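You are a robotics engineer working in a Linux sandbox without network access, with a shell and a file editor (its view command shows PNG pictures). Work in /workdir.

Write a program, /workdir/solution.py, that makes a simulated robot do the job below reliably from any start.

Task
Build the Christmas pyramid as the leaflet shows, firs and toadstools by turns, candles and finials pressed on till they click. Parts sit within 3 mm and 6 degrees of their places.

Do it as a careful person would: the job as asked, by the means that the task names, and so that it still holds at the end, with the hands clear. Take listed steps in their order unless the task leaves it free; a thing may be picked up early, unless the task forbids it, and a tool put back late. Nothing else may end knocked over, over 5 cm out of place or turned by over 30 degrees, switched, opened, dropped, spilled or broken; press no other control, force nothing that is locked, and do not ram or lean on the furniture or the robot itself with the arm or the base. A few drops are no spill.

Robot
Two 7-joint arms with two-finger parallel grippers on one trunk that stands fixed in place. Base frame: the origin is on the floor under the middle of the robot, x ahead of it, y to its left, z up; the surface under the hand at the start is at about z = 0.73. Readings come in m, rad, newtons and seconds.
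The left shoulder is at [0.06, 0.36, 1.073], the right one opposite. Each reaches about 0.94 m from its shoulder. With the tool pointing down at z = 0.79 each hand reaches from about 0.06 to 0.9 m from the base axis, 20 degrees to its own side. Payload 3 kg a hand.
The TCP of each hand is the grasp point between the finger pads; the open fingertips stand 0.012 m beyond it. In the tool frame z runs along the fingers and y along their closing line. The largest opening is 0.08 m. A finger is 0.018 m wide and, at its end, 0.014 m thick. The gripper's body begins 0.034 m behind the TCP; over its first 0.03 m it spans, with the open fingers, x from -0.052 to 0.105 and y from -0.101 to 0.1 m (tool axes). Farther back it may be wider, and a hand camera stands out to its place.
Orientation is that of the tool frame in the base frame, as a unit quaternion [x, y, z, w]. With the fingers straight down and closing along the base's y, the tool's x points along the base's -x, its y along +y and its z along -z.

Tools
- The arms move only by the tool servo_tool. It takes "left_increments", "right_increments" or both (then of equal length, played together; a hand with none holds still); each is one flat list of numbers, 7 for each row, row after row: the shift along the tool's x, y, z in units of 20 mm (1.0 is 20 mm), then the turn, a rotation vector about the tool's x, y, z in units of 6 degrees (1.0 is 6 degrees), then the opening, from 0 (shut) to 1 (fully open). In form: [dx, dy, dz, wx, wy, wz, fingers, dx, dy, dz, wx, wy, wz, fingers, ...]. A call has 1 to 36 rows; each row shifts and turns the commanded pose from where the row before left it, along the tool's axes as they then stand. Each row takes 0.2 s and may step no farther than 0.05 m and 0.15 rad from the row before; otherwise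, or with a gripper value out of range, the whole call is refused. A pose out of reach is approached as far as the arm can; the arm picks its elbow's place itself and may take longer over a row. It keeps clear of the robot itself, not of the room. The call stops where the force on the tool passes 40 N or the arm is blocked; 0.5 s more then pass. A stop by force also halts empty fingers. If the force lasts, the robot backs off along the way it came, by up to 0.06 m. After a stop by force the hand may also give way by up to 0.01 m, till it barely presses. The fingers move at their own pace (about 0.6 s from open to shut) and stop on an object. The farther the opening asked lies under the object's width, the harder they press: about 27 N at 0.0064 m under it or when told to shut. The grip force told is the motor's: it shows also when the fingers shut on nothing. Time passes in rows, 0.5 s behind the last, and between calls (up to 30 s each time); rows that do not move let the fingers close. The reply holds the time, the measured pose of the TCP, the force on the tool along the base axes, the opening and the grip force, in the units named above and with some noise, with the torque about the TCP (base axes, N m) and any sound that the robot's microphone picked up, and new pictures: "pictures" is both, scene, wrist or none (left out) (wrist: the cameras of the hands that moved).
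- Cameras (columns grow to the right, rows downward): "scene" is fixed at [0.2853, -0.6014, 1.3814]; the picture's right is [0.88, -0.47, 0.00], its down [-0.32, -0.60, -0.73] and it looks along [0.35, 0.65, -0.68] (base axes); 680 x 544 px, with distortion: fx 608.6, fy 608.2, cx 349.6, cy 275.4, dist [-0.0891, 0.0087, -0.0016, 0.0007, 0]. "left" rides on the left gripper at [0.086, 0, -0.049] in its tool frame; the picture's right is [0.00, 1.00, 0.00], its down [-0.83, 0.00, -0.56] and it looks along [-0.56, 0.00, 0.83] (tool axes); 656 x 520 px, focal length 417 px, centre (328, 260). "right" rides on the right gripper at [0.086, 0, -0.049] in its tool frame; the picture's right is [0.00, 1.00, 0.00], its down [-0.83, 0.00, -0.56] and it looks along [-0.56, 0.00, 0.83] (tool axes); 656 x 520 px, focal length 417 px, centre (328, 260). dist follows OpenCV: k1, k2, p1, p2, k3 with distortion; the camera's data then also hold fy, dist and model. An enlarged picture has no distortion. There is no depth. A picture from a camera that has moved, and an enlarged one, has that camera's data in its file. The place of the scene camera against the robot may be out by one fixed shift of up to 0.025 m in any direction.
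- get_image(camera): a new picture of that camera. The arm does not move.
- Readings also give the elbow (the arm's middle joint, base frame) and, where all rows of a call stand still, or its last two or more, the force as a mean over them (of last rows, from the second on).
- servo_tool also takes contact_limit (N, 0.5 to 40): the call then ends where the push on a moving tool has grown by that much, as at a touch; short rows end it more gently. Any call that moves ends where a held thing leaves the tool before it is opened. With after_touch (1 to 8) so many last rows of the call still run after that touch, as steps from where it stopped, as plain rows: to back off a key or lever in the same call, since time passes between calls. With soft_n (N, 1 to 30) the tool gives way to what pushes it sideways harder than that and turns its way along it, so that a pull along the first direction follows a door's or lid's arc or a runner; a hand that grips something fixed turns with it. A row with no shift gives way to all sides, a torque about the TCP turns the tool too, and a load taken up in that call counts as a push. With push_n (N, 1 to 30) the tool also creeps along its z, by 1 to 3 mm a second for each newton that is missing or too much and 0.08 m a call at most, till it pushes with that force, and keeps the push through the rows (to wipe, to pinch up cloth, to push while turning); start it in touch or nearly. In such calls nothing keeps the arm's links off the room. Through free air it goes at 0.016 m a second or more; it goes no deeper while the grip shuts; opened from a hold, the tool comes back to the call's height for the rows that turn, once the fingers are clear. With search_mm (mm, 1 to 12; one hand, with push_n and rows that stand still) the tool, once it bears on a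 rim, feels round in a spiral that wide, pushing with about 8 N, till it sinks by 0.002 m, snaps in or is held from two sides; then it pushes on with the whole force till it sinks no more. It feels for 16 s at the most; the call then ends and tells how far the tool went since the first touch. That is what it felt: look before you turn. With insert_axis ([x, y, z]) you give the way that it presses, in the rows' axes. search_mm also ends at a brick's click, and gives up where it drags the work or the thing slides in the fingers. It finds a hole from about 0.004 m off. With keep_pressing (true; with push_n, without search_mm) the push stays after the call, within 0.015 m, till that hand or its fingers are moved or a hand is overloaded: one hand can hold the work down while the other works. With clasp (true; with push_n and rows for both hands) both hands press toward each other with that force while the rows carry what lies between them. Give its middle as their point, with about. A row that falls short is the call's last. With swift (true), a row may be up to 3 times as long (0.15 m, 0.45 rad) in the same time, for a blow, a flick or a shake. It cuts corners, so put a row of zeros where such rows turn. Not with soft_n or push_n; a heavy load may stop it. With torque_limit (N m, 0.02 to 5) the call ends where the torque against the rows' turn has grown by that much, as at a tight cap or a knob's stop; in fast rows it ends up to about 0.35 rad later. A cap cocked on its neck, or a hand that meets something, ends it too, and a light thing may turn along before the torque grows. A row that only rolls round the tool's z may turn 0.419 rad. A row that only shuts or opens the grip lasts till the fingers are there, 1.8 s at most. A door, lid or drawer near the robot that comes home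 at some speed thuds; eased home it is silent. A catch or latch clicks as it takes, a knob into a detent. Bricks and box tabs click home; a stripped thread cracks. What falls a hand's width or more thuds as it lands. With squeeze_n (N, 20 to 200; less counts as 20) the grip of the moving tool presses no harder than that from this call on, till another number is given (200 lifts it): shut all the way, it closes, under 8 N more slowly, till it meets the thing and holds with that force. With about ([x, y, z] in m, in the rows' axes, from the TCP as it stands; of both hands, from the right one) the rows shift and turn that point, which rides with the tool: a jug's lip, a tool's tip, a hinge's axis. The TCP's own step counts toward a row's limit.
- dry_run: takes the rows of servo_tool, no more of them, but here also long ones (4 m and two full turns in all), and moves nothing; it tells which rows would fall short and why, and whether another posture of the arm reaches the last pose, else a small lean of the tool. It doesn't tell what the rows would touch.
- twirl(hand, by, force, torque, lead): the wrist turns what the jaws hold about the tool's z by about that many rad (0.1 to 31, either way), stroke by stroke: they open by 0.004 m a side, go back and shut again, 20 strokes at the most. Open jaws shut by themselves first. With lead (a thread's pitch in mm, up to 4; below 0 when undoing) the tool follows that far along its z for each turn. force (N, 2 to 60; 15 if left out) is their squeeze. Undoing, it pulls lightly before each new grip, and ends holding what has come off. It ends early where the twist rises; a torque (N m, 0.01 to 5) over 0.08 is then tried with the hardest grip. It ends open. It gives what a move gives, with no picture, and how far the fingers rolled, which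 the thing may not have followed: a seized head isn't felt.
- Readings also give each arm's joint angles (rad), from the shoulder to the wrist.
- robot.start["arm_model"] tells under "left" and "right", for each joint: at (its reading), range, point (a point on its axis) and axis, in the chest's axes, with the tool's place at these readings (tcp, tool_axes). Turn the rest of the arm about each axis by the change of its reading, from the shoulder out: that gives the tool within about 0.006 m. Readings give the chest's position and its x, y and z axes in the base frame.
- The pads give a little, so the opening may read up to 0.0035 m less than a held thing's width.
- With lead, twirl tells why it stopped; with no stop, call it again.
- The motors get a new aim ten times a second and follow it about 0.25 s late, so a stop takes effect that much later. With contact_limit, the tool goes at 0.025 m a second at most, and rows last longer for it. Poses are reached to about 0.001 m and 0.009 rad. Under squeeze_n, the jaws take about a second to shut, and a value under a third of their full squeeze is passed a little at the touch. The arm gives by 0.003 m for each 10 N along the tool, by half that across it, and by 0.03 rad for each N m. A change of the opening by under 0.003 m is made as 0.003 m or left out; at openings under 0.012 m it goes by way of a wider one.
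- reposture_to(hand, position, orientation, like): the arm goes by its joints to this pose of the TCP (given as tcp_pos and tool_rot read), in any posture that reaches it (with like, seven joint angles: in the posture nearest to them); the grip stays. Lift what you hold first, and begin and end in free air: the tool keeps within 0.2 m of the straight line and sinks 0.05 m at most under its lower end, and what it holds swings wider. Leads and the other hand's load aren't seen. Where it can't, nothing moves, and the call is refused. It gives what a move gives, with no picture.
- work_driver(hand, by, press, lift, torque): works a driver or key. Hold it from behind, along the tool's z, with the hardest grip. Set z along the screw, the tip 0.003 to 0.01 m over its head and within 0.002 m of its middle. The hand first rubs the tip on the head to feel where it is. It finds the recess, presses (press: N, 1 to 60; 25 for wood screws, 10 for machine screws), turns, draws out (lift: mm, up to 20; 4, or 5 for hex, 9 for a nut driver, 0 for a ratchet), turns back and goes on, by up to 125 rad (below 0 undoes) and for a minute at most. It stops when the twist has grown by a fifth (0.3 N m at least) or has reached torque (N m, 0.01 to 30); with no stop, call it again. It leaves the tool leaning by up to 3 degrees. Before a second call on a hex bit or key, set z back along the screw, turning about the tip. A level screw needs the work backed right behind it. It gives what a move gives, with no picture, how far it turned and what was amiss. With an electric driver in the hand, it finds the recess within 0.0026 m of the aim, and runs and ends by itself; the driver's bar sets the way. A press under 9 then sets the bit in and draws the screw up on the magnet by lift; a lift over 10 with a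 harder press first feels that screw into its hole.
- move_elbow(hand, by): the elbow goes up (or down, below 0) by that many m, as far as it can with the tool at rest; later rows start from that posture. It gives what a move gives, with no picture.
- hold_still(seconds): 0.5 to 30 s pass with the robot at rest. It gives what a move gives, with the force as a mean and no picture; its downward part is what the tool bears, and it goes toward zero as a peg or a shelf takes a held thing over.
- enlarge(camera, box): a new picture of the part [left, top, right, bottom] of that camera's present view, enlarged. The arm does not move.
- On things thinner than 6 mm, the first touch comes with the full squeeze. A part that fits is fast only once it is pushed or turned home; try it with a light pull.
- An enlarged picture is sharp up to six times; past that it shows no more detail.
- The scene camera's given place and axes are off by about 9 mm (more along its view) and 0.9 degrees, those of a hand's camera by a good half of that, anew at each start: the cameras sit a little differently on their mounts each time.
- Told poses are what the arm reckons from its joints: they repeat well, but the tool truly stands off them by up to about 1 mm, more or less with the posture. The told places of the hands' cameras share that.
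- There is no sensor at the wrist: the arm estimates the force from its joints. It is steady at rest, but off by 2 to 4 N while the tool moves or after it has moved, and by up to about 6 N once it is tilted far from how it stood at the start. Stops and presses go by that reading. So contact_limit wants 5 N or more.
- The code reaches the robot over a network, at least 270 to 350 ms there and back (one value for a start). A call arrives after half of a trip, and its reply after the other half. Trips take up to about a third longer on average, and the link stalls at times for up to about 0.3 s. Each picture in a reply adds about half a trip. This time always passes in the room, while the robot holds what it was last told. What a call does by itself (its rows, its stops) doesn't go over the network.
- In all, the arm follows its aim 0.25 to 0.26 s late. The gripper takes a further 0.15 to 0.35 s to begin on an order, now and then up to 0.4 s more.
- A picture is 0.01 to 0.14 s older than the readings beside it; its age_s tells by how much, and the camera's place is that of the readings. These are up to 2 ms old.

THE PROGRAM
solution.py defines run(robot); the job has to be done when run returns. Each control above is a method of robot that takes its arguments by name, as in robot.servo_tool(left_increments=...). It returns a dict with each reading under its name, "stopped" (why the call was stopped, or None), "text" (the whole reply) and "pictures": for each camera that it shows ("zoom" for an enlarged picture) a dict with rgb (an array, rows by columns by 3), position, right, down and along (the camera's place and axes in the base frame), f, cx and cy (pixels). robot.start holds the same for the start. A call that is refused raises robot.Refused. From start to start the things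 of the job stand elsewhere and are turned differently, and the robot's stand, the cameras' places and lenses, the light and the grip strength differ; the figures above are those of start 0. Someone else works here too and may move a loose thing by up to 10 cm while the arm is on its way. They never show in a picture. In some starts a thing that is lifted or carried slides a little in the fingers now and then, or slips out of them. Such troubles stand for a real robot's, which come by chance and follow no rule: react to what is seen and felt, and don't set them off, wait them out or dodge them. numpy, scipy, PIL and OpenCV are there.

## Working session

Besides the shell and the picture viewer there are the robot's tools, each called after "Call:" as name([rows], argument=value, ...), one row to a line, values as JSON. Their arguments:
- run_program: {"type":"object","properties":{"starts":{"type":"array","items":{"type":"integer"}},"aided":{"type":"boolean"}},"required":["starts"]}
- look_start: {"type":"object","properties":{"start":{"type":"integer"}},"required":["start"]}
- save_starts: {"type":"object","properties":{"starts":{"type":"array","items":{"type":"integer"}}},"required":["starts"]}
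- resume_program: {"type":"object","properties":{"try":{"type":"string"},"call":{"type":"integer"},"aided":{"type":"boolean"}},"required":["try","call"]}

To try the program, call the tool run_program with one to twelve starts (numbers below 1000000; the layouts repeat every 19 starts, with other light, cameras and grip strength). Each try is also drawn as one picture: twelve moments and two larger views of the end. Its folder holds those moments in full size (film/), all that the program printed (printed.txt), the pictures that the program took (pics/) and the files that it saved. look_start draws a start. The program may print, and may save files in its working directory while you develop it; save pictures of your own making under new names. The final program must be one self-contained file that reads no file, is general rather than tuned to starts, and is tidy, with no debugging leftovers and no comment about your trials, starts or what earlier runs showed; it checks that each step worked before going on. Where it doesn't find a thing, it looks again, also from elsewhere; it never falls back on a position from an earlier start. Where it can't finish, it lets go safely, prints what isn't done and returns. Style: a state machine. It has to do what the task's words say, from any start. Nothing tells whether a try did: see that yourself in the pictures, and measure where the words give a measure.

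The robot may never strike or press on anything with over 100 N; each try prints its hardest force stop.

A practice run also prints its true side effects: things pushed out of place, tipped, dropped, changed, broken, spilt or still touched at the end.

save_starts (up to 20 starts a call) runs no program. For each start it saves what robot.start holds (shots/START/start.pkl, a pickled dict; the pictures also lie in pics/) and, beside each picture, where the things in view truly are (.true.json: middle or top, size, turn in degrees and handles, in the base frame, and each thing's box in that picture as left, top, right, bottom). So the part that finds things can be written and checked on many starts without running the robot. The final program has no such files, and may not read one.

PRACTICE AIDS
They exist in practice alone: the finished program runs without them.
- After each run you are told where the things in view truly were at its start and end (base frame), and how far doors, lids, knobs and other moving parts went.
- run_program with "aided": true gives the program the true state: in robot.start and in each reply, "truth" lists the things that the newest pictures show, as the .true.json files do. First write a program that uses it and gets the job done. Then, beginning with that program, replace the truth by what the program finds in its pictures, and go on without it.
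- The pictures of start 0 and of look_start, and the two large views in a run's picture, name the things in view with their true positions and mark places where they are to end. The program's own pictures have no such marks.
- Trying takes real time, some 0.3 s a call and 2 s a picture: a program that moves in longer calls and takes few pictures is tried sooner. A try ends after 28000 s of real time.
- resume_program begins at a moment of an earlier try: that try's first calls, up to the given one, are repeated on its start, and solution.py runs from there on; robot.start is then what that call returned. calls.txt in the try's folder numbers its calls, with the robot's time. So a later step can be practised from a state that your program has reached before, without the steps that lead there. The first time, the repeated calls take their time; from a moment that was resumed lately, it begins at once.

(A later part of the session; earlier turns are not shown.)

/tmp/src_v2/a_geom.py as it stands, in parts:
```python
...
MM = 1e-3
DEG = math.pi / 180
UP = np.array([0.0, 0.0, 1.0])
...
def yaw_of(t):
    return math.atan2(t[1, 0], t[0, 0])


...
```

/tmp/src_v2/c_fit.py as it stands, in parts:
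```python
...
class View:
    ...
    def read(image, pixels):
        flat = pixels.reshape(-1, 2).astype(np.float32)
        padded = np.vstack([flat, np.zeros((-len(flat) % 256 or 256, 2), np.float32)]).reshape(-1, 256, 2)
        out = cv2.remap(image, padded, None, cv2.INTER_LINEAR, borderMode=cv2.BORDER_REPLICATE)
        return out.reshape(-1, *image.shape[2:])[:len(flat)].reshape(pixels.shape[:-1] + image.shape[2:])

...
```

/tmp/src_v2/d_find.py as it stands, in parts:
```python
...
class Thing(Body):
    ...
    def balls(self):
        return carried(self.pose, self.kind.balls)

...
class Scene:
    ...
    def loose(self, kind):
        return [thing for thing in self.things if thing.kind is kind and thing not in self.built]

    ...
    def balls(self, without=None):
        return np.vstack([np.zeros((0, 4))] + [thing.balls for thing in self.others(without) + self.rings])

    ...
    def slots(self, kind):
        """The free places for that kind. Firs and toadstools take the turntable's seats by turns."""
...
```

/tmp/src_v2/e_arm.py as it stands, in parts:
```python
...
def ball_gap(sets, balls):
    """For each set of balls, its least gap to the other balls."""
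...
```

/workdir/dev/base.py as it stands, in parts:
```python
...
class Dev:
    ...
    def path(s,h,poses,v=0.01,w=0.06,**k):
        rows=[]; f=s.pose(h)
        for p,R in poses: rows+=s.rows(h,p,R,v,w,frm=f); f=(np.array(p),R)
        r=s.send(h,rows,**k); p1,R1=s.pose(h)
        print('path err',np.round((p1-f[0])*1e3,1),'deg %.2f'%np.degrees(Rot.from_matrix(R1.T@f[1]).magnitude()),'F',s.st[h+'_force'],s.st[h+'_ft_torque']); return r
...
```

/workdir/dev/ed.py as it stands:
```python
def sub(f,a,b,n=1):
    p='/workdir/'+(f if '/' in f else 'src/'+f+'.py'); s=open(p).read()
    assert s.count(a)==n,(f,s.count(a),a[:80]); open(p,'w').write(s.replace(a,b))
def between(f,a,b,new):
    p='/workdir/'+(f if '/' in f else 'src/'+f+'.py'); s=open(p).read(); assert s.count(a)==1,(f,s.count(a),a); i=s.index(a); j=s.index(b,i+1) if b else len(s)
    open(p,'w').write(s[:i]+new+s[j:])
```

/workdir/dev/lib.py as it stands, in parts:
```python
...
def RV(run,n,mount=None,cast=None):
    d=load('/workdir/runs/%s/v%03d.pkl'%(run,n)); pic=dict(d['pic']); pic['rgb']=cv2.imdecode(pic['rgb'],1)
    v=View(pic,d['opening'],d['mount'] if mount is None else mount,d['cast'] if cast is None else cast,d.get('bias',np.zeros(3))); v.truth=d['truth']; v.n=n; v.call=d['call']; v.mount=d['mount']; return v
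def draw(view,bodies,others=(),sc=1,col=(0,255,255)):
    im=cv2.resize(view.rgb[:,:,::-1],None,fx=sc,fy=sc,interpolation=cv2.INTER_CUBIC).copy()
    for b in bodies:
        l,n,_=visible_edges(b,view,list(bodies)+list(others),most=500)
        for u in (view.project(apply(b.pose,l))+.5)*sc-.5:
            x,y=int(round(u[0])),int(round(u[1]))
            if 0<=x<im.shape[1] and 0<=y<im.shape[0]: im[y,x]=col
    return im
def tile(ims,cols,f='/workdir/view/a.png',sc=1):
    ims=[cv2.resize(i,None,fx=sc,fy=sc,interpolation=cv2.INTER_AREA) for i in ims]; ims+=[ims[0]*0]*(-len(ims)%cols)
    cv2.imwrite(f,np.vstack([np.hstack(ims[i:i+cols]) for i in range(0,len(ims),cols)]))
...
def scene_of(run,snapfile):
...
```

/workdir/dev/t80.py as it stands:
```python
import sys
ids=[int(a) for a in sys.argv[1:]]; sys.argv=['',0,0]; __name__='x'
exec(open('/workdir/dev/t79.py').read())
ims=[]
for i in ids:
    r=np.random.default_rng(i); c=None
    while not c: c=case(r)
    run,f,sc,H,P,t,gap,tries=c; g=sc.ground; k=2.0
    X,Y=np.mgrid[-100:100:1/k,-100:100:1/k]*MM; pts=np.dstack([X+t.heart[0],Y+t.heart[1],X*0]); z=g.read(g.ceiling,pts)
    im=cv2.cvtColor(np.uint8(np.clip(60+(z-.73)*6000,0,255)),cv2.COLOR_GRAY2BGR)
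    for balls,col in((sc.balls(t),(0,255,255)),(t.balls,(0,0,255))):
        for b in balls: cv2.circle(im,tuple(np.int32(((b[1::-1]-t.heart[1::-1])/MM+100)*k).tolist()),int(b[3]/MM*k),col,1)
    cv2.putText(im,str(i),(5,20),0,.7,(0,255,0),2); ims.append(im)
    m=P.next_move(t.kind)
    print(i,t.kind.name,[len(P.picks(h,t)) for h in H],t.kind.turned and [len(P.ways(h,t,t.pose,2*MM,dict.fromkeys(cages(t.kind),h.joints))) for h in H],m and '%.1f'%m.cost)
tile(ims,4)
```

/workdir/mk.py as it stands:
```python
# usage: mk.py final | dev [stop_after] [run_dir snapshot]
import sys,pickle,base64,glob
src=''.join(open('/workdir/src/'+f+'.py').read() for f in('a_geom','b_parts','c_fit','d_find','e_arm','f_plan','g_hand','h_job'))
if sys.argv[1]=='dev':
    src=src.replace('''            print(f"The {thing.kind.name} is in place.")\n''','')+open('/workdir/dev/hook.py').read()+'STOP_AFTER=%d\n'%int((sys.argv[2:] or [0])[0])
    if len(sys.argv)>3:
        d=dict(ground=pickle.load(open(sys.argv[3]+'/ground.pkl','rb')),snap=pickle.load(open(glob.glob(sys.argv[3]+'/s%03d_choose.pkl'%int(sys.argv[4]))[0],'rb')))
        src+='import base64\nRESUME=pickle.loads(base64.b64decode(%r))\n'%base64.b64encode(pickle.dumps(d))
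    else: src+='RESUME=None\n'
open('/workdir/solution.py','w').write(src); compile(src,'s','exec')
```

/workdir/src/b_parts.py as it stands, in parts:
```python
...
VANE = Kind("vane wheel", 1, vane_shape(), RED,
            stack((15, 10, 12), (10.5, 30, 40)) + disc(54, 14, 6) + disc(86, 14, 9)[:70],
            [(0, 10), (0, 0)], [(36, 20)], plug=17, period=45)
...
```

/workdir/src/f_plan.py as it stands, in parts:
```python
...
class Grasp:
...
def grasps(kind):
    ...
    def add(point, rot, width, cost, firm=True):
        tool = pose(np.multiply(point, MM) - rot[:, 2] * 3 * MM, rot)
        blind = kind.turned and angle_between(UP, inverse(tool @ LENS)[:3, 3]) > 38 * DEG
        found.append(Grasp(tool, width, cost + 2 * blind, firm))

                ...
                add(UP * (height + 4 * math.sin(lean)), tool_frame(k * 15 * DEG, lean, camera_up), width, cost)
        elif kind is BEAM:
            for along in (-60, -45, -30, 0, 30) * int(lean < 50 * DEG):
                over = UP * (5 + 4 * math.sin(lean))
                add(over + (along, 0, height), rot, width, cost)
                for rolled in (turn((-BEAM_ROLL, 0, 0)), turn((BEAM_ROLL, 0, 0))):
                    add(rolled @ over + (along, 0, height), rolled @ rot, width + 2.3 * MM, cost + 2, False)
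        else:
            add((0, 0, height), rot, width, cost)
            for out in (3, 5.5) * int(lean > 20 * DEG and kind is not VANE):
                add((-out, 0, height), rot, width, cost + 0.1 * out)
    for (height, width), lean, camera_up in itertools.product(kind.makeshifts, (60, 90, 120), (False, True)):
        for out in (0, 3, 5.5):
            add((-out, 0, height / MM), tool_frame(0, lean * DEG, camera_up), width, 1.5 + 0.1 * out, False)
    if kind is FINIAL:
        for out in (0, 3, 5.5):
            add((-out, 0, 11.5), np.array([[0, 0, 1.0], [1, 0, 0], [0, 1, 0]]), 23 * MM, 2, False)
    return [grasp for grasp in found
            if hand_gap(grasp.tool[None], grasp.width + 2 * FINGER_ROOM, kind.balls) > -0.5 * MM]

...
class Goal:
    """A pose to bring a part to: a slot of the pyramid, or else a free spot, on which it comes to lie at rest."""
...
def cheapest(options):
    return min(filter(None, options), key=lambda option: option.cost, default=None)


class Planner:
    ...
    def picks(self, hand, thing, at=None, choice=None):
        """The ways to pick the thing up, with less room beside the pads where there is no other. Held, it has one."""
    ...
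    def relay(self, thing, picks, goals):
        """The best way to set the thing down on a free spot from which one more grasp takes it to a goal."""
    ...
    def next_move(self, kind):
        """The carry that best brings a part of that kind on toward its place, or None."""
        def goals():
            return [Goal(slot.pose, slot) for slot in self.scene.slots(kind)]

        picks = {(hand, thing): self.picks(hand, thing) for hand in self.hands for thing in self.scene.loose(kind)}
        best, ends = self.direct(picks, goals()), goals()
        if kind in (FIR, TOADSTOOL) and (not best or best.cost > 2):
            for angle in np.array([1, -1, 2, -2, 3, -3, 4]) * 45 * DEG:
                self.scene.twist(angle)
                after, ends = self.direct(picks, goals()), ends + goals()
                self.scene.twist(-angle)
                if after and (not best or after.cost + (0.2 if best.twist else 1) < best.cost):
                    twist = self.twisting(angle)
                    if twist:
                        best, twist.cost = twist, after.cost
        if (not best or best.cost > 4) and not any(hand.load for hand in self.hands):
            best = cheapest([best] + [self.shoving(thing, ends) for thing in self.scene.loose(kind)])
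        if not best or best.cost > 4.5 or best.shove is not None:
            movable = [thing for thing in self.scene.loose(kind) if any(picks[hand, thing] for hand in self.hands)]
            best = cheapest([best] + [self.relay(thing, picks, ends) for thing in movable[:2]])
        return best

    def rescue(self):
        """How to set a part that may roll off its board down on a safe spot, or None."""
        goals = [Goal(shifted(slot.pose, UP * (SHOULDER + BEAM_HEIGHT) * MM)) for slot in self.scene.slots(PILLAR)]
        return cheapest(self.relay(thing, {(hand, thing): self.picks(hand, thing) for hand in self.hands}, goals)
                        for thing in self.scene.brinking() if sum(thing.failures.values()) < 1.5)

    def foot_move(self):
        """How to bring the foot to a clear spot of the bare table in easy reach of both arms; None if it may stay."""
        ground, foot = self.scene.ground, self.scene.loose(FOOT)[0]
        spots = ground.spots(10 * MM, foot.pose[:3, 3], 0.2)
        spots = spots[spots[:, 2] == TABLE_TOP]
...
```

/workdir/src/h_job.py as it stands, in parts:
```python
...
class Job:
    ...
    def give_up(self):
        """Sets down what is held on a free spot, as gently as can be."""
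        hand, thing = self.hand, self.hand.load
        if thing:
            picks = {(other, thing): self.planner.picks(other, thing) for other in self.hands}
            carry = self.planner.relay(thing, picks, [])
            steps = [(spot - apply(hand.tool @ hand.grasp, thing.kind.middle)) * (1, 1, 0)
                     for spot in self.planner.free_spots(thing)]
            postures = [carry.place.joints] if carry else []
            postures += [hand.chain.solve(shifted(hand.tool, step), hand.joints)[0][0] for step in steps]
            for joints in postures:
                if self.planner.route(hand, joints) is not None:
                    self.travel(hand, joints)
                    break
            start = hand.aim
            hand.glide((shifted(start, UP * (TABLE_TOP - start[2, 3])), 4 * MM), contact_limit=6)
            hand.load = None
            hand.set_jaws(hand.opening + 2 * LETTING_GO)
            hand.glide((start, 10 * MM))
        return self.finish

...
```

View /workdir/view/a.png

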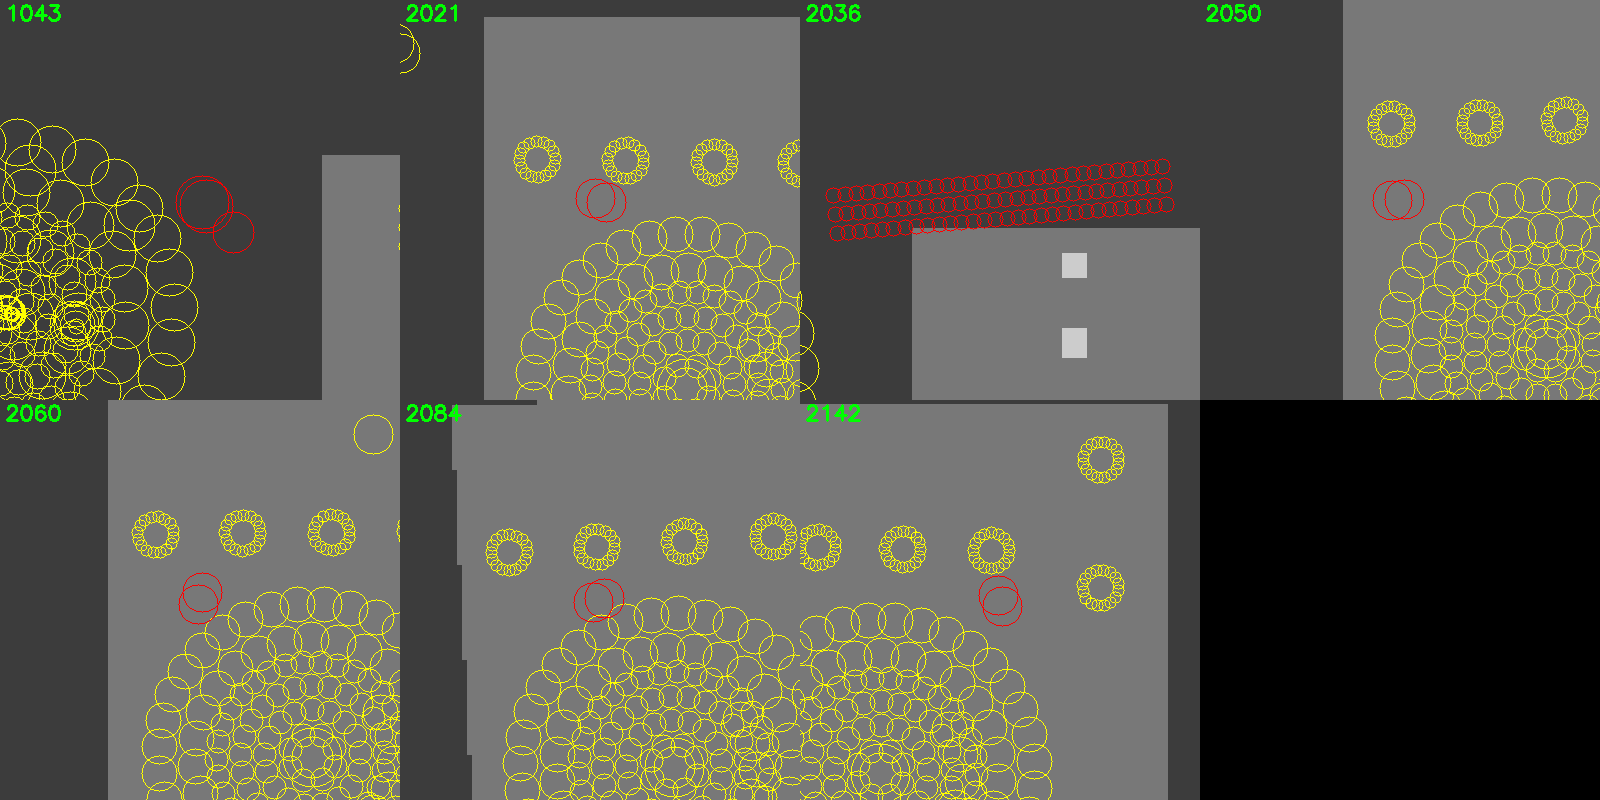

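```bash
cd /workdir && export OMP_NUM_THREADS=1 OPENBLAS_NUM_THREADS=1 && cat > /tmp/e.py <<'EOF'
exec(open('dev/ed.py').read())
sub('f_plan','''for thing in movable[:2]])
        return best
''','''for thing in movable[:2]])
        return best or self.clearing(kind)

    def setting_aside(self, thing, goals):
        return self.relay(thing, {(hand, thing): self.picks(hand, thing) for hand in self.hands}, goals)

    def clearing(self, kind):
        """How to set a loose part aside that lies close to one of that kind which no hand could take; or None."""
        stuck = [thing.balls[None] for thing in self.scene.loose(kind) if thing.refusals]
        return cheapest(self.setting_aside(thing, [Goal(slot.pose, slot) for slot in self.scene.slots(other)])
                        for other in PLACES for thing in self.scene.loose(other)
                        if any(ball_gap(balls, thing.balls) < 25 * MM for balls in stuck))
''')
sub('f_plan','''        return cheapest(self.relay(thing, {(hand, thing): self.picks(hand, thing) for hand in self.hands}, goals)
''','''        return cheapest(self.setting_aside(thing, goals)
''')
sub('h_job','''            picks = {(other, thing): self.planner.picks(other, thing) for other in self.hands}
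            carry = self.planner.relay(thing, picks, [])
''','''            carry = self.planner.setting_aside(thing, [])
''')
EOF
python3 /tmp/e.py; awk 'length>120' src/*.py
sed -i 's/    m=P.next_move(t.kind)$/    t.refusals=1; m=P.next_move(t.kind)\n    if m and m.thing is not t: print("  aside",m.thing.kind.name,m.goal.pose[:3,3]*1e3); m.thing.pose=m.goal.rest; m=P.next_move(t.kind)/' dev/t80.py; python3 dev/t80.py 1043 2021 2036 2050 2060 2084 2142
```

```text
1043 toadstool [0, 0] [0, 0] None
  aside vane wheel [ 765. -365.  730.]
2021 finial [0, 0] [0, 22] 6.9
2036 beam [0, 0] False None
  aside vane wheel [ 900. -320.  730.]
2050 finial [0, 48] [0, 72] 5.9
2060 finial [0, 0] [0, 0] None
  aside vane wheel [ 840. -470.  730.]
2084 finial [0, 2] [0, 46] 5.7
  aside vane wheel [ 825. -320.  730.]
2142 finial [36, 38] [56, 64] 2.9
```

```bash
cd /workdir && export OMP_NUM_THREADS=1 OPENBLAS_NUM_THREADS=1 && python3 mk.py dev 0 runs/028_start308 246
```

```text
(no output)
```

Call:
resume_program(try="runs/028_start308", call=246, aided=true)

```text
start 308: the program ran to its end; ended at 746 s after 55 calls; force stops 0; side effects: none; picture: runs/029_start308/film.png
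truly, at the start (base frame, m): pyramid foot middle [0.8, 0.151, 0.752], turned 13.0 degrees; pyramid turntable middle [0.867, 0.369, 0.829], turned -166.0 degrees; little fir middle [0.83, 0.56, 0.758], turned -6.0 degrees; toadstool middle [0.739, 0.394, 0.761], turned 71.0 degrees; little fir middle [0.749, 0.448, 0.768], turned 144.0 degrees; toadstool middle [0.761, 0.327, 0.761], turned -90.0 degrees; cross beam middle [0.695, 0.401, 0.754], turned -90.0 degrees; turned pillar middle [0.76, -0.015, 0.814], turned -90.0 degrees; turned pillar middle [0.695, -0.015, 0.814], turned -90.0 degrees; vane wheel middle [0.853, -0.125, 0.774], turned -90.0 degrees; red finial middle [0.703, -0.112, 0.749], turned 33.0 degrees; red finial middle [0.694, -0.199, 0.749], turned 99.0 degrees; pyramid candle middle [0.741, -0.07, 0.775], turned -90.0 degrees; pyramid candle middle [0.741, -0.114, 0.775], turned -90.0 degrees; pyramid candle middle [0.741, -0.158, 0.775], turned -90.0 degrees; pyramid candle middle [0.741, -0.202, 0.775], turned -90.0 degrees
truly, at the end (base frame, m): pyramid foot middle [0.74, 0.141, 0.752], turned -9.0 degrees; pyramid turntable middle [0.74, 0.14, 0.843], turned -107.0 degrees; little fir middle [0.709, 0.124, 0.81], turned 23.0 degrees; toadstool middle [0.724, 0.172, 0.804], turned 56.0 degrees; little fir middle [0.771, 0.156, 0.81], turned 143.0 degrees; toadstool middle [0.756, 0.11, 0.803], turned 14.0 degrees; cross beam middle [0.74, 0.141, 0.884], turned -9.0 degrees; turned pillar middle [0.669, 0.152, 0.828], turned -90.0 degrees; turned pillar middle [0.811, 0.129, 0.828], turned -60.0 degrees; vane wheel middle [0.74, 0.139, 0.941], turned -63.0 degrees; red finial middle [0.811, 0.129, 0.902], turned -103.0 degrees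; red finial middle [0.669, 0.152, 0.902], turned 157.0 degrees; pyramid candle middle [0.696, 0.203, 0.791], turned -104.0 degrees; pyramid candle middle [0.802, 0.185, 0.791], turned -164.0 degrees; pyramid candle middle [0.784, 0.078, 0.791], turned -103.0 degrees; pyramid candle middle [0.678, 0.096, 0.791], turned -61.0 degrees
grip: the fingers shut to 26 mm on the vane wheel
check: the vane wheel shows 3.5 mm and 3.1 degrees off
The pyramid is built.
sim 746 real 152 cpu 27 calls 55 views 17
```

```bash
cd /workdir && grep -n "plan vane" -A45 runs/029_start308/log.txt | cut -c1-190 | head -130; grep -h "plan vane" runs/02[3-8]*/log.txt | sort | cut -c1-150
```

```text
64:  plan vane wheel right cost 0.4 twist 0 slot tilts 30/30 low at [-1.5  0.  38.6] open 32
65-APPROACH t=669 call 21 view 7
66-   #22 swing r [830.5  -2.9 930.4] qerr 0.02 open 27.5 
67-   #23 swing r [ 852.8 -126.7  838.5] qerr 0.01 open 27.5 
68-   #24 servo r rows 1 lim None -> z 108.4 F [-0.7, -0.5, -0.2] open 31.5  
69-    confirm vane wheel v[8] score 0.68 moved [1.5 3.  0. ] 
70-   vane wheel err [1.8 2.4 0.5] tilt 0/0 z0 20
71-LOWER t=675 call 24 view 8
72-   #25 servo r rows 12 lim 8 -> z 58.3 F [-1.5, 0.1, -0.7] open 31.5  
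73-GRIP t=679 call 25 view 8
74-   #26 servo r rows 1 lim None -> z 58.2 F [-1.6, 0.1, -0.8] open 26.2  
75-  TROUBLE the fingers shut to 26 mm on the vane wheel
76-RECOVER t=680 call 26 view 8
77-   #27 servo r rows 1 lim None -> z 58.2 F [-1.5, 0.1, -0.8] open 32.1  
78-   #28 servo r rows 6 lim None -> z 109.3 F [-0.3, -0.9, -2.6] open 32.1  
79-CHOOSE t=683 call 28 view 8
80:  plan vane wheel right cost 0.4 twist 0 slot tilts 30/30 up at [-1.5  0.  38.6] open 32
81-APPROACH t=683 call 28 view 8
82-   #29 swing r [ 853.2 -121.7  838.3] qerr 0.00 open 32.1 
83-   #30 servo r rows 1 lim None -> z 108.4 F [1.0, 0.3, -1.2] open 32.1  
84-    confirm vane wheel v[9] score 0.83 moved [-2.3 -2.5 -0.1] 
85-   vane wheel err [-0.5 -0.   0.4] tilt 0/0 z0 20
86-LOWER t=687 call 30 view 9
87-   #31 servo r rows 12 lim 8 -> z 58.7 F [1.4, 0.7, -0.8] open 32.1  
88-GRIP t=691 call 31 view 9
89-   #32 servo r rows 1 lim None -> z 59.5 F [1.0, 1.2, 0.7] open 18.9  
90-LIFT t=692 call 32 view 9
91-   #33 servo r rows 6 lim None -> z 107.9 F [1.5, 1.8, -2.1] open 18.9  
92-CONVEY t=694 call 33 view 9
93-   #34 swing r [ 765.8   74.4 1004. ] qerr 0.01 open 18.9 
94-   #35 swing r [ 738.1  140.1 1006.3] qerr 0.03 open 18.9 
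95-AIM t=697 call 35 view 9
96-   #36 servo r rows 1 lim None -> z 276.1 F [0.9, -0.1, -2.3] open 18.9  
97-    refit v10 q 0.72 [ 0.2 -0.   0.2] [-0.2  0.1 -0.7] err [-0.9 -0.4 -0.2] tilt 0/0 z0 236
98-    refit v10 q 0.72 [-0. -0.  0.] [-0.  0. -0.] err [-0.9 -0.4 -0.2] tilt 0/0 z0 236
99-    sight v10 True q 0.83 [ 0.1 -0.9 -2. ] err [ 0.  -1.2 -0.3] tilt 0/0 z0 0 tt lean [-2.4  0.1] yaw -24
100-    lag [ 0.4  0.  -0.3] off [ 2.2 -0.5 51.1]
101-   #37 servo r rows 7 lim 8 -> z 245.6 F [2.0, 0.9, 0.0] open 18.9  
102-    refit v11 q 0.71 [ 0.1  0.  -0. ] [ 0.1 -0.1  0. ] err [-0.1 -1.1 -0.3] tilt 0/0 z0 206
103-    refit v11 q 0.73 [-0.1 -0.   0.1] [-0.   0.1  0. ] err [-0.1 -1.1 -0.4] tilt 0/0 z0 206
104-    sight v11 True q 0.84 [ 0.1 -0.1 -0.3] err [ 0.1 -1.4 -0.6] tilt 0/0 z0 0 tt lean [-1.   0.1] yaw -23
105-    lag [0.  0.1 0.4] off [-1.4  0.2 21.1]
106-   cpu 4.1
107-INSERT t=703 call 37 view 11
108-    height 21.2
109-   #38 servo r rows 10 lim 8 -> z 225.3 F [0.3, 1.3, 2.1] open 18.9  
110-    height 0.9
111-    height 0.9
112-    height 0.9
113-RELEASE t=707 call 38 view 11
114-   #39 servo r rows 1 lim None -> z 224.0 F [-0.1, 0.7, 1.0] open 27.9  
115-   #40 servo r rows 8 lim None -> z 275.3 F [0.2, 0.6, -1.3] open 27.9  
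116-CHECK t=711 call 40 view 12
117-    sight v12 True q 0.76 [0.  0.2 0.4] err [ 0.1 -1.2 -0.2] tilt 0/0 z0 0 tt lean [-1.8 -3.4] yaw -20
118-    refit v12 q 0.81 [ 0.1  1.4 -0.5] [2.5 0.9 1.5] err [-0.7 -0.3 -0.8] tilt 3/3 z0 180
119-  TROUBLE the vane wheel shows 3.5 mm and 3.1 degrees off
120-RECOVER t=711 call 40 view 12
121-CHOOSE t=711 call 40 view 12
122-REVIEW t=711 call 40 view 12
123-   #41 swing r [ 642.3  -19.5 1069.7] qerr 0.01 open 27.9 
124-   #42 swing r [ 360.  -499.7 1099.9] qerr 0.01 open 27.9 
125-   #43 swing l [ 692.8  192.4 1014.9] qerr 0.03 open 0.0 
  plan vane wheel right cost 0.1 twist 0 slot tilts 10/14 low at [ 0.  -1.2 39.1] open 19
  plan vane wheel right cost 0.2 twist 0 slot tilts 0/0 low at [ 0.  0. 39.] open 32
  plan vane wheel right cost 0.2 twist 0 slot tilts 0/0 low at [ 0.  0. 39.] open 32
  plan vane wheel right cost 0.2 twist 0 slot tilts 0/0 low at [ 0.  0. 39.] open 32
  plan vane wheel right cost 0.2 twist 0 slot tilts 0/0 low at [ 0.  0. 39.] open 32
  plan vane wheel right cost 0.2 twist 0 slot tilts 0/0 low at [ 0.  0. 39.] open 32
  plan vane wheel right cost 0.2 twist 0 slot tilts 0/0 low at [ 0.  0. 39.] open 32
  plan vane wheel right cost 0.2 twist 0 slot tilts 0/0 low at [ 0.  0. 39.] open 32
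  plan vane wheel right cost 0.2 twist 0 slot tilts 0/0 low at [ 0.  0. 39.] open 32
  plan vane wheel right cost 0.2 twist 0 slot tilts 0/0 low at [ 0.  0. 39.] open 32
  plan vane wheel right cost 0.2 twist 0 slot tilts 0/0 low at [ 0.  0. 39.] open 32
  plan vane wheel right cost 0.2 twist 0 slot tilts 0/0 low at [ 0.  0. 39.] open 32
  plan vane wheel right cost 0.2 twist 0 slot tilts 0/0 low at [ 0.  0. 39.] open 32
  plan vane wheel right cost 0.2 twist 0 slot tilts 0/0 low at [ 0.  0. 39.] open 32
  plan vane wheel right cost 0.2 twist 0 slot tilts 0/0 low at [ 0.  0. 39.] open 32
  plan vane wheel right cost 0.2 twist 0 slot tilts 0/0 low at [ 0.  0. 39.] open 32
  plan vane wheel right cost 0.2 twist 0 slot tilts 0/0 low at [ 0.  0. 39.] open 32
  plan vane wheel right cost 0.2 twist 0 slot tilts 15/15 low at [-0.8  0.  38.9] open 32
  plan vane wheel right cost 0.2 twist 0 slot tilts 15/15 low at [-0.8  0.  38.9] open 32
  plan vane wheel right cost 0.2 twist 0 slot tilts 15/15 low at [-0.8  0.  38.9] open 32
  plan vane wheel right cost 0.2 twist 0 slot tilts 15/15 low at [-0.8  0.  38.9] open 32
  plan vane wheel right cost 0.2 twist 0 slot tilts 15/15 low at [-0.8  0.  38.9] open 32
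  plan vane wheel right cost 0.2 twist 0 slot tilts 15/15 low at [-0.8  0.  38.9] open 32
  plan vane wheel right cost 0.2 twist 0 slot tilts 15/15 low at [-0.8  0.  38.9] open 32
  plan vane wheel right cost 0.2 twist 0 slot tilts 15/15 low at [-0.8  0.  38.9] open 32
  plan vane wheel right cost 0.2 twist 0 slot tilts 15/15 low at [-0.8  0.  38.9] open 32
  plan vane wheel right cost 0.3 twist 0 slot tilts 15/15 low at [-0.8  0.  38.9] open 32
  plan vane wheel right cost 0.3 twist 0 slot tilts 15/15 low at [-0.8  0.  38.9] open 32
  plan vane wheel right cost 0.3 twist 0 slot tilts 15/15 low at [-0.8  0.  38.9] open 32
  plan vane wheel right cost 0.3 twist 0 slot tilts 30/30 low at [-1.5  0.  38.6] open 32
  plan vane wheel right cost 0.4 twist 0 slot tilts 30/30 low at [-1.5  0.  38.6] open 32
```

```bash
cd /workdir && export OMP_NUM_THREADS=1 OPENBLAS_NUM_THREADS=1 && grep -h "confirm vane.*v\[[0-9]*\] " -A1 runs/02[0-9]*/log.txt | grep -v "^--" | paste - - | cut -c1-150 | awk '{$1="";print}' | sort -k6 | head -60; sed -n 140,325p src/d_find.py
```

```text
 vane wheel v[88] score 0.71 moved [ 0.3 -0.7 0.4] vane wheel err [1.7 0.4 0.9] tilt 0/0 z0 20
 vane wheel v[87] score 0.72 moved [ 0.4 -1.1 0.3] vane wheel err [1.5 1. 0.8] tilt 0/0 z0 20
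 vane wheel v[95] score 0.70 moved [ 0.5 -0.3 0.6] vane wheel err [ 1.8 -0.1 1.1] tilt 0/0 z0 20
 vane wheel v[85] score 0.72 moved [ 0.6 -0.3 0.4] vane wheel err [ 1.2 -0.4 0.9] tilt 0/0 z0 20
 vane wheel v[95] score 0.80 moved [ 0.7 -0.1 0.2] vane wheel err [1.7 0.4 0.7] tilt 0/0 z0 20
 vane wheel v[92] score 0.72 moved [ 0.7 -0.6 0.2] vane wheel err [ 1.6 -0.3 0.7] tilt 0/0 z0 20
 vane wheel v[92] score 0.79 moved [ 0.7 0.4 -0.2] vane wheel err [1.2 0.5 0.3] tilt 0/0 z0 20
 vane wheel v[89] score 0.75 moved [ 0.8 -0.3 0. ] vane wheel err [ 1.7 -1.2 0.5] tilt 0/0 z0 20
 vane wheel v[95] score 0.77 moved [ 0.8 0.2 -0.8] vane wheel err [ 0.7 -0.7 -0.3] tilt 0/0 z0 20
 vane wheel v[97] score 0.74 moved [ 1. -0.4 0.7] vane wheel err [ 1.2 -1. 1.2] tilt 0/0 z0 20
 vane wheel v[85] score 0.71 moved [ 1. -1.1 0.2] vane wheel err [-0.1 0.3 0.7] tilt 0/0 z0 20
 vane wheel v[85] score 0.76 moved [ 1.1 -0.8 -0.8] vane wheel err [ 2.4 -0.5 -0.3] tilt 0/0 z0 20
 vane wheel v[89] score 0.75 moved [-0.1 -0.4 0.5] vane wheel err [1.8 0.3 1. ] tilt 0/0 z0 20
 vane wheel v[85] score 0.75 moved [-0.1 0.1 0.3] vane wheel err [0.6 0.2 0.8] tilt 0/0 z0 20
 vane wheel v[96] score 0.77 moved [-0.2 1.8 -0.2] vane wheel err [-0.1 1. 0.3] tilt 0/0 z0 20
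 vane wheel v[92] score 0.72 moved [-0.3 0.1 -0. ] vane wheel err [-0.2 -0.2 0.5] tilt 1/0 z0 20
 vane wheel v[92] score 0.71 moved [-0.3 0.5 0.4] vane wheel err [-0.6 1. 0.9] tilt 0/0 z0 20
 vane wheel v[95] score 0.70 moved [-0.4 0.6 1.1] vane wheel err [0.5 1.1 1.6] tilt 0/0 z0 20
 vane wheel v[89] score 0.73 moved [-0.5 -0.3 0.4] vane wheel err [ 0.1 -0.9 0.9] tilt 0/0 z0 20
 vane wheel v[90] score 0.79 moved [-0.6 0.8 -0. ] vane wheel err [0.8 1.1 0.5] tilt 0/0 z0 20
 vane wheel v[90] score 0.78 moved [-0.9 0.9 -0.1] vane wheel err [0.5 1. 0.4] tilt 0/0 z0 20
 vane wheel v[93] score 0.77 moved [-1. 1.4 0.3] vane wheel err [ 0.7 -0.2 0.8] tilt 0/0 z0 20
 vane wheel v[88] score 0.71 moved [-1.3 1.5 0.3] vane wheel err [-0.4 0.9 0.8] tilt 0/0 z0 20
 vane wheel v[105] score 0.77 moved [-1.7 1. -0.4] vane wheel err [-1. 1.5 0.1] tilt 0/0 z0 20
 vane wheel v[9] score 0.83 moved [-2.3 -2.5 -0.1] vane wheel err [-0.5 -0. 0.4] tilt 0/0 z0 20
 vane wheel v[94] score 0.71 moved [0.4 0.3 0.9] vane wheel err [-0.4 -0. 1.4] tilt 0/0 z0 20
 vane wheel v[100] score 0.78 moved [0.5 1.4 0.8] vane wheel err [1.2 1.1 1.3] tilt 0/0 z0 20
 vane wheel v[89] score 0.69 moved [0.6 0.4 0.4] vane wheel err [0.3 0.3 0.9] tilt 0/0 z0 20
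 vane wheel v[86] score 0.78 moved [0.6 2.5 0.8] vane wheel err [-0.6 -0.3 1.3] tilt 0/0 z0 20
 vane wheel v[87] score 0.72 moved [0.8 0.1 0.4] vane wheel err [ 1.5 -0.1 0.9] tilt 0/0 z0 20
 vane wheel v[89] score 0.67 moved [1. 2.2 0.9] vane wheel err [2.4 2.7 1.4] tilt 0/0 z0 20
 vane wheel v[8] score 0.68 moved [1.5 3. 0. ] vane wheel err [1.8 2.4 0.5] tilt 0/0 z0 20
 vane wheel v[93] score 0.74 moved [1.6 0.2 0.7] vane wheel err [1. 0.1 1.2] tilt 0/0 z0 20
 vane wheel v[87] score 0.75 moved [2. 2. 0.5] vane wheel err [-0.7 1.2 1. ] tilt 0/0 z0 20
 vane wheel v[2] score 0.71 moved [2.2 1.2 0.6] vane wheel err [-0.5 0.8 1.1] tilt 0/0 z0 20
 vane wheel v[91] score 0.71 moved [2.4 1. 0.5] vane wheel err [-0.3 0.7 1. ] tilt 0/0 z0 20
    def __init__(self, kind, views, known):
        self.kind, self.views, self.known = kind, views, list(known)
        self.rng = np.random.default_rng(0)
        self.pitch = max(3 * MM, kind.size / 16)
        screens = [thing for thing in known if thing.kind not in (FOOT, TURNTABLE) or thing.kind.mark == kind.mark]
        self.masks = [view.uncovered(screens) for view in views]

    def votes(self, poses, count, screens=()):
        """How far the views agree with the kind's colours at each pose, and how much of it shows past the screens."""
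        skin = self.kind.skin[:count]
        points = skin[:, :3] @ np.swapaxes(poses[:, :3, :3], 1, 2) + poses[:, None, :3, 3]
        normals = skin[:, 3:6] @ np.swapaxes(poses[:, :3, :3], 1, 2)
        agreed, shown = np.zeros((2, len(poses)))
        for view, mask in zip(self.views, self.masks):
            near = np.flatnonzero(view.inside(view.project(poses[:, :3, 3]), -60 - 2000 * self.kind.size))
            facing = np.sum(normals[near] * (view.eye - points[near]), 2) > 0
            weights = view.lookup(mask, points[near]) * facing / np.maximum(facing.sum(1, keepdims=True), 1)
            if screens and len(near):
                weights *= unhidden((points + normals * MM).reshape(-1, 3), view.eye, screens).reshape(weights.shape)
            odds = np.maximum(view.lookup(view.colours, points[near], skin[:, 6].astype(int)),
                              view.lookup(view.colours, points[near], self.kind.mark) / 2)
            agreed[near] += np.sum(weights * odds, 1)
            shown[near] += weights.sum(1)
        return agreed, shown

    def evidence(self, poses, count):
        agreed, shown = self.votes(poses, count)
        return (agreed - 0.5 * shown) / np.sqrt(shown + 0.5)

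    def in_the_open(self, hearts):
        """Whether it is mostly the table, a board or a known thing that shows round each of the points."""
        ring, balance = hearts[:, None] + Shape.ring(1, 0.5) * (self.kind.size + 8 * MM), 0
        for view in self.views:
            bare = view.lookup(view.colours, ring, TABLE) + view.lookup(view.colours, ring, BOARD)
            unknown = view.lookup(view.uncovered(self.known), ring) * (1 - bare)
            balance += 0.55 * view.inside(view.project(ring)) - unknown
        return balance.sum(1) > 0

    def guesses(self, spots, rests):
        """Poses at the spots of the ground, for each way that the kind can rest, the likeliest first."""
        kind, found = self.kind, []
        marks = [cv2.dilate(view.colours[..., kind.mark] * mask, np.ones((5, 5), np.uint8))
                 for view, mask in zip(self.views, self.masks)]
        for tilt, lift in rests:
            rest = resting(kind, tilt, lift)
            hearts = spots + apply(rest, kind.heart)
            votes = sum(view.lookup(mark, hearts) - 0.45 * view.lookup(mask, hearts)
                        for view, mark, mask in zip(self.views, marks, self.masks))
            best = np.argsort(-votes)[:np.sum(votes > 0.2)]
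            if kind.mark == RED:
                best = best[self.in_the_open(hearts[best])]
            span = 2 * math.pi if tilt else kind.period
            angles = np.arange(-span / 2, span / 2, min(0.3, 2.5 * self.pitch / kind.size)) if span else np.zeros(1)
            at = spots[best[:1200 if tilt else 2500]]
            found.append(spun(np.tile(angles, len(at)), rest, np.repeat(at, len(angles), 0)))
        poses = np.vstack(found)
        for count, keep in ((12, 4000), (70, 1500)):
            poses = poses[np.argsort(-self.evidence(poses, count))[:keep]]
        return poses

    def sharpen(self, start):
        """Shifts and turns a pose to where the colours agree best."""
        for spread in (1, 0.6, 0.35):
            heart = apply(start, self.kind.heart)
            steps = self.rng.normal(size=(120, 4)) * spread * self.pitch * (1, 1, 0.1, 2.5 / self.kind.size)
            best = steps[np.argsort(-self.evidence(spun(steps[:, 3], shifted(start, -heart), heart + steps[:, :3]),
                                                   160))[:12]].mean(0)
            start = spun(best[3], shifted(start, -heart), heart + best[:3])
        return start

    def confirm(self, guess, rough=False, leaning=4):
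        """A copy of the guessed thing that is fitted to the edges, with a score from 0 to 1."""
        kind, thing = self.kind, Thing(self.kind, guess.pose, guess.shape)
        shown = [np.mean(view.lookup(mask, thing.balls[:, :3])) / norm(view.eye - thing.heart)
                 for view, mask in zip(self.views, self.masks)]
        views = [self.views[k] for k in np.argsort(shown)[:-5:-1] if shown[k] > 0.3 * max(shown)]
        leaning *= {FOOT: 0.08, LEAFLET: 0.25, FINIAL: 0.5, BEAM: 2.5}.get(kind, 1)

        def fit(item, reach):
            plays = [([item], Play(pose(item.heart), (4, 4, 3 if len(views) > 1 else 1), (leaning, leaning, 10)))]
            plays += [([view], Play(view.tool, 0.5, 0)) for view in views[1:]]
            done = Fit([(item, view) for view in views], plays, self.known, reach)
            for view in views[1:]:
                view.pose = done.first[view]
            return done.quality(item)

        if not views:
            return thing
        if kind in (FOOT, TURNTABLE) and rough:
            steps = np.mgrid[-8:9, -8:9, :1].reshape(3, -1).T * kind.size / 35
            poses = shifted(np.tile(thing.pose, (len(steps), 1, 1)), steps)
            thing.pose = poses[np.argmax(edge_scores(thing, views, poses, self.known, blur=2.5))]
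            fit(thing, self.pitch)
            turned = [thing.pose @ spin(angle) for angle in np.arange(0, kind.period, 6 * DEG)]
            thing.pose = max(turned, key=lambda at: edge_scores(Body(kind.shape, at), views[:2], at[None], blur=2)[0])
        trials = lookalikes(thing) if rough else [thing]
        for trial in trials:
            fit(trial, 1.5 * self.pitch)
            trial.score = fit(trial, 1.5 * MM)
            tilt = angle_between(UP, trial.pose[:3, 2])
            if kind is FINIAL and min(abs(tilt - rest) for rest, _ in kind.rests) > 8 * DEG:
                trial.score *= 0.85
            if trial.score > (0.75 if trial.shape is kind.potted else 0.9):
                break
        thing = max(trials, key=lambda item: item.score)
        screens = self.known + [thing] if kind.plug and kind is not TURNTABLE else ()
        agreed, shown = self.votes(thing.pose[None], 200, screens)
        thing.score *= min(1.0, (agreed[0] / 0.7 + 0.05 * (not rough)) / (shown[0] + 0.05))
        return thing

    def best(self, spots, rests, least=0.55, unlikely=lambda point: False):
        """The best confirmed thing clear of the known ones, or None. At unlikely points it has to fit well."""
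        poses, found = self.guesses(spots, rests), []
        hearts = poses[:, :3, :3] @ self.kind.heart + poses[:, :3, 3]
        ways = poses[:, :3, 0 if self.kind in (BEAM, LEAFLET) else 2]
        fresh = self.evidence(poses, 70) > -0.25
        while fresh.any() and len(found) < 8:
            k = np.argmax(fresh)
            alike = np.abs(ways @ ways[k]) if self.kind is BEAM else ways @ ways[k] + 2 * (self.kind is FINIAL)
            fresh &= (norm(hearts - hearts[k]) > 3.5 * self.pitch) | (alike < 0.85)
            thing = self.confirm(Thing(self.kind, self.sharpen(poses[k])), rough=True)
            if (any(ball_gap(thing.balls[None], other.balls)[0] < -14 * MM for other in self.known)
                    or thing.score < 0.73 and unlikely(thing.heart)):
                thing.score = 0.0
            found.append(thing)
            if thing.score > max(0.7, 0.88 - 0.04 * len(found)):
                break
        best = max(found, key=lambda item: item.score, default=None)
        return best if best and best.score > least else None


def refit(thing, view, others, poses, play):
    """Fits a thing that is most likely at its pose, but may be at one of the other poses; gives the quality."""
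    if thing.kind.period:
        poses = np.vstack([poses, thing.pose @ spun(np.arange(-45, 46, 3) * DEG)])
    scores = edge_scores(thing, [view], poses, others, blur=2)
    ends = poses[:, :3, :3] @ (thing.shape.corners[[0, -1]]).T + poses[:, :3, 3:]
    starts, tried = [thing.pose], []
    for _ in range(2):
        best = np.argmax(scores)
        starts.append(poses[best])
        scores[np.abs(ends - ends[best]).max((1, 2)) < 4 * MM] = -1
    for bonus, thing.pose in zip((0.04, 0, 0), starts):
        quality = Fit([(thing, view)], [([thing], play)], others, 2.5 * MM).quality(thing)
        tipped = min(angle_between(starts[0][:3, 2], thing.pose[:3, 2]), 5 * DEG)
        tried.append((quality + bonus - 0.8 * tipped, quality, thing.pose))
    _, quality, thing.pose = max(tried, key=lambda item: item[0])
    return quality


def nudged(grid):
    """Poses for a grid of shifts (mm) and turns (degrees), with an axis for each of the six."""
    rows = grid.reshape(6, -1).T
    poses = np.tile(np.eye(4), (len(rows), 1, 1))
    poses[:, :3, :3], poses[:, :3, 3] = turn(rows[:, 3:] * DEG), rows[:, :3] * MM
    return poses


def refit_held(thing, view, others):
    """Fits a thing that may have slid, swung or rolled between the fingers; gives the quality."""
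    swings = nudged(np.mgrid[-12:13:2, :1, -12:13:2, :1, -20:21:4, :1])
    rolls = nudged(np.mgrid[-4:5:2, :1, -4:5:2, -7:8:7, -8:9:4, -7:8:7])
    slides, quality = nudged(np.mgrid[:1, :1, -46:47:2, :1, :1, :1]), 0
    for leans in ((0.7, 1, 0.7), (2, 3, 2), (2, 3, 2)):
        grasp = inverse(view.tool) @ thing.pose
        poses = view.tool @ np.vstack([swings @ grasp, rolls @ grasp, grasp @ slides])
        before, quality = quality, refit(thing, view, others, poses, Play(view.tool, (1.2, 0.4, 1.2), leans))
        if quality > 0.75 or quality < before + 0.02:
            break
    return quality


class Slot:
    """A place for a part: a point, in mm, of the part that holds it."""

    def __init__(self, holder, point, number=0):
        self.holder, self.point, self.number = holder, np.multiply(point, MM), number

    @property
    def pose(self):
        return pose(apply(self.holder.pose, self.point)) @ spin(yaw_of(self.holder.pose))


class Scene:
    """What stands on the table. built lists the parts of the pyramid so far, the foot first.
```

```bash
cd /workdir && export OMP_NUM_THREADS=1 OPENBLAS_NUM_THREADS=1 && cat > /tmp/v.py <<'EOF'
exec(open('/workdir/dev/lib.py').read())
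run='029_start308'; import shutil,os
if not os.path.exists('runs/%s/ground.pkl'%run): shutil.copy('runs/028_start308/ground.pkl','runs/%s/'%run)
ims=[]
for s,n in(('s024_lower',8),('s030_lower',9)):
    sc,S=scene_of(run,s); t=sc.loose(VANE)[0]; v=RV(run,n); ims.append(draw(v,[t],sc=1.4 and 1)); print(yaw_of(t.pose)/DEG)
tile(ims,2,sc=1.45)
EOF
python3 /tmp/v.py
```

```text
-0.21617915378947816
4.214368976155498
```

View /workdir/view/a.png

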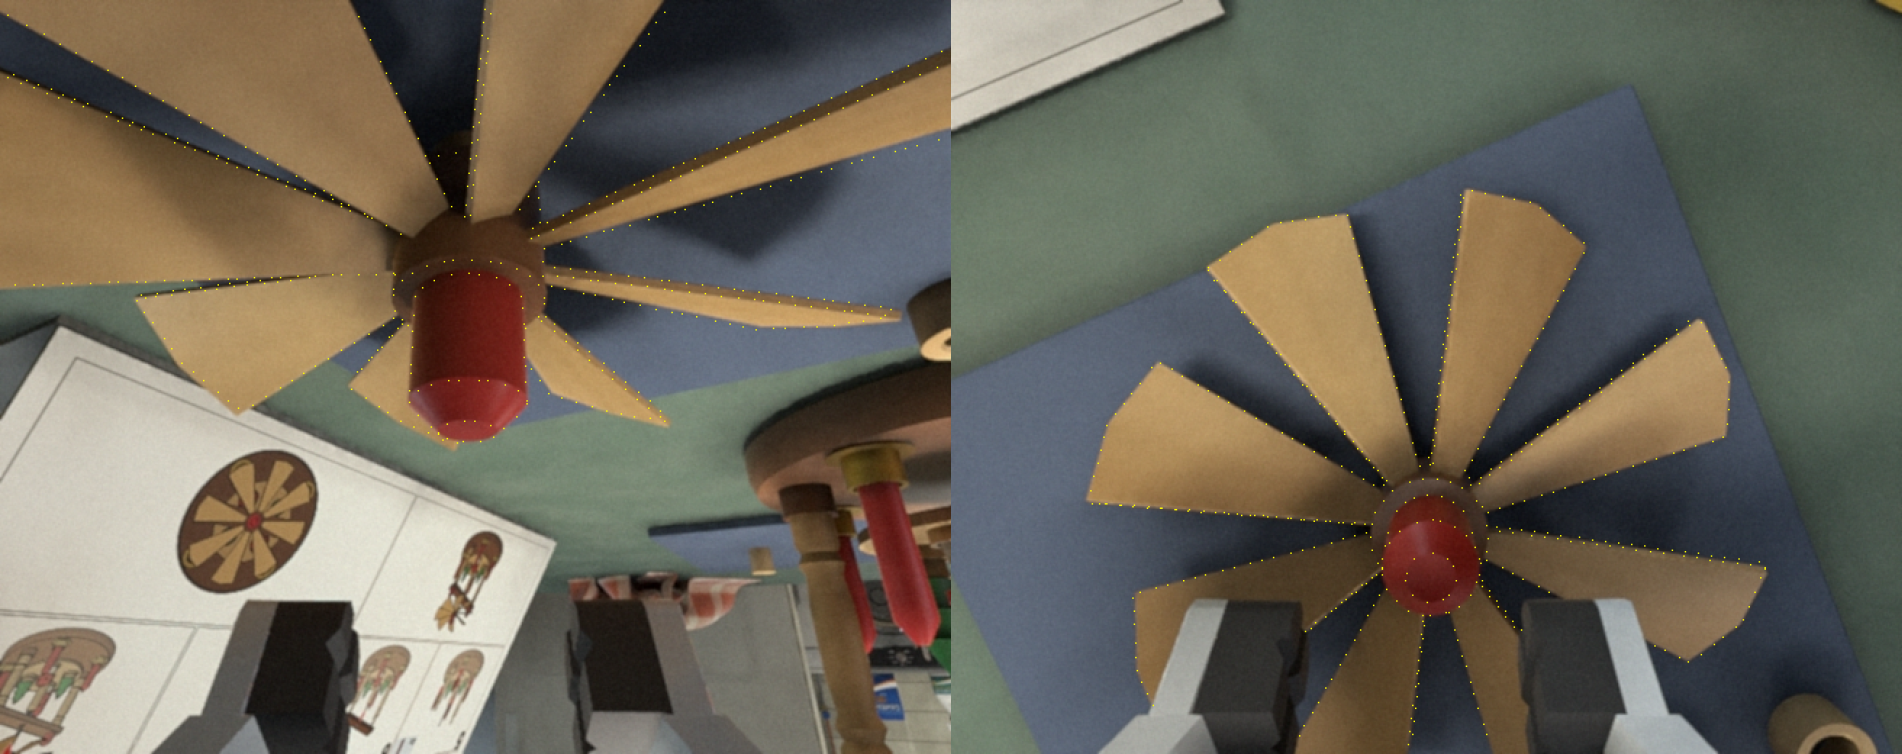

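```bash
cd /workdir && export OMP_NUM_THREADS=1 OPENBLAS_NUM_THREADS=1 && cat > /tmp/e.py <<'EOF'
exec(open('dev/ed.py').read())
sub('f_plan','''        else:
            add((0, 0, height), rot, width, cost)
            for out in (3, 5.5) * int(lean > 20 * DEG and kind is not VANE):
''','''        elif kind is VANE:
            add(UP * (height + 5 * math.sin(lean)), rot, width, cost)
        else:
            add((0, 0, height), rot, width, cost)
            for out in (3, 5.5) * int(lean > 20 * DEG):
''')
EOF
python3 /tmp/e.py; grep -n "GRIP" -A1 runs/028_start311/log.txt | tail -3; grep -n "plan vane" -A12 runs/028_start311/log.txt | cut -c1-170; python3 mk.py dev 0
```

```text
--
748:GRIP t=661 call 255 view 92
749-   #256 servo r rows 1 lim None -> z 59.1 F [-0.4, -1.5, 1.6] open 19.2 stopped in row 1 (right hand): the force on the tool passed its limit at 40 ['stops so far: 1, the hardest at 40 N']
739:  plan vane wheel right cost 0.2 twist 0 slot tilts 0/0 low at [ 0.  0. 39.] open 32
740-APPROACH t=650 call 251 view 91
741-   #252 swing r [ 641.8  -21.3 1010.8] qerr 0.03 open 26.7 
742-   #253 swing r [ 763.5 -222.3  839.4] qerr 0.01 open 26.7 
743-   #254 servo r rows 1 lim None -> z 109.4 F [-0.7, 0.3, 0.7] open 31.6  
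744-    confirm vane wheel v[92] score 0.79 moved [ 0.7  0.4 -0.2] 
745-   vane wheel err [1.2 0.5 0.3] tilt 0/0 z0 20
746-LOWER t=657 call 254 view 92
747-   #255 servo r rows 12 lim 8 -> z 58.6 F [-0.5, -1.2, 1.8] open 31.6  
748-GRIP t=661 call 255 view 92
749-   #256 servo r rows 1 lim None -> z 59.1 F [-0.4, -1.5, 1.6] open 19.2 stopped in row 1 (right hand): the force on the tool passed its limit at 40 ['stops so far: 1,
750-LIFT t=662 call 256 view 92
751-   #257 servo r rows 6 lim None -> z 108.7 F [-0.3, -2.4, 0.0] open 19.2  ['stops so far: 1, the hardest at 40 N']
```

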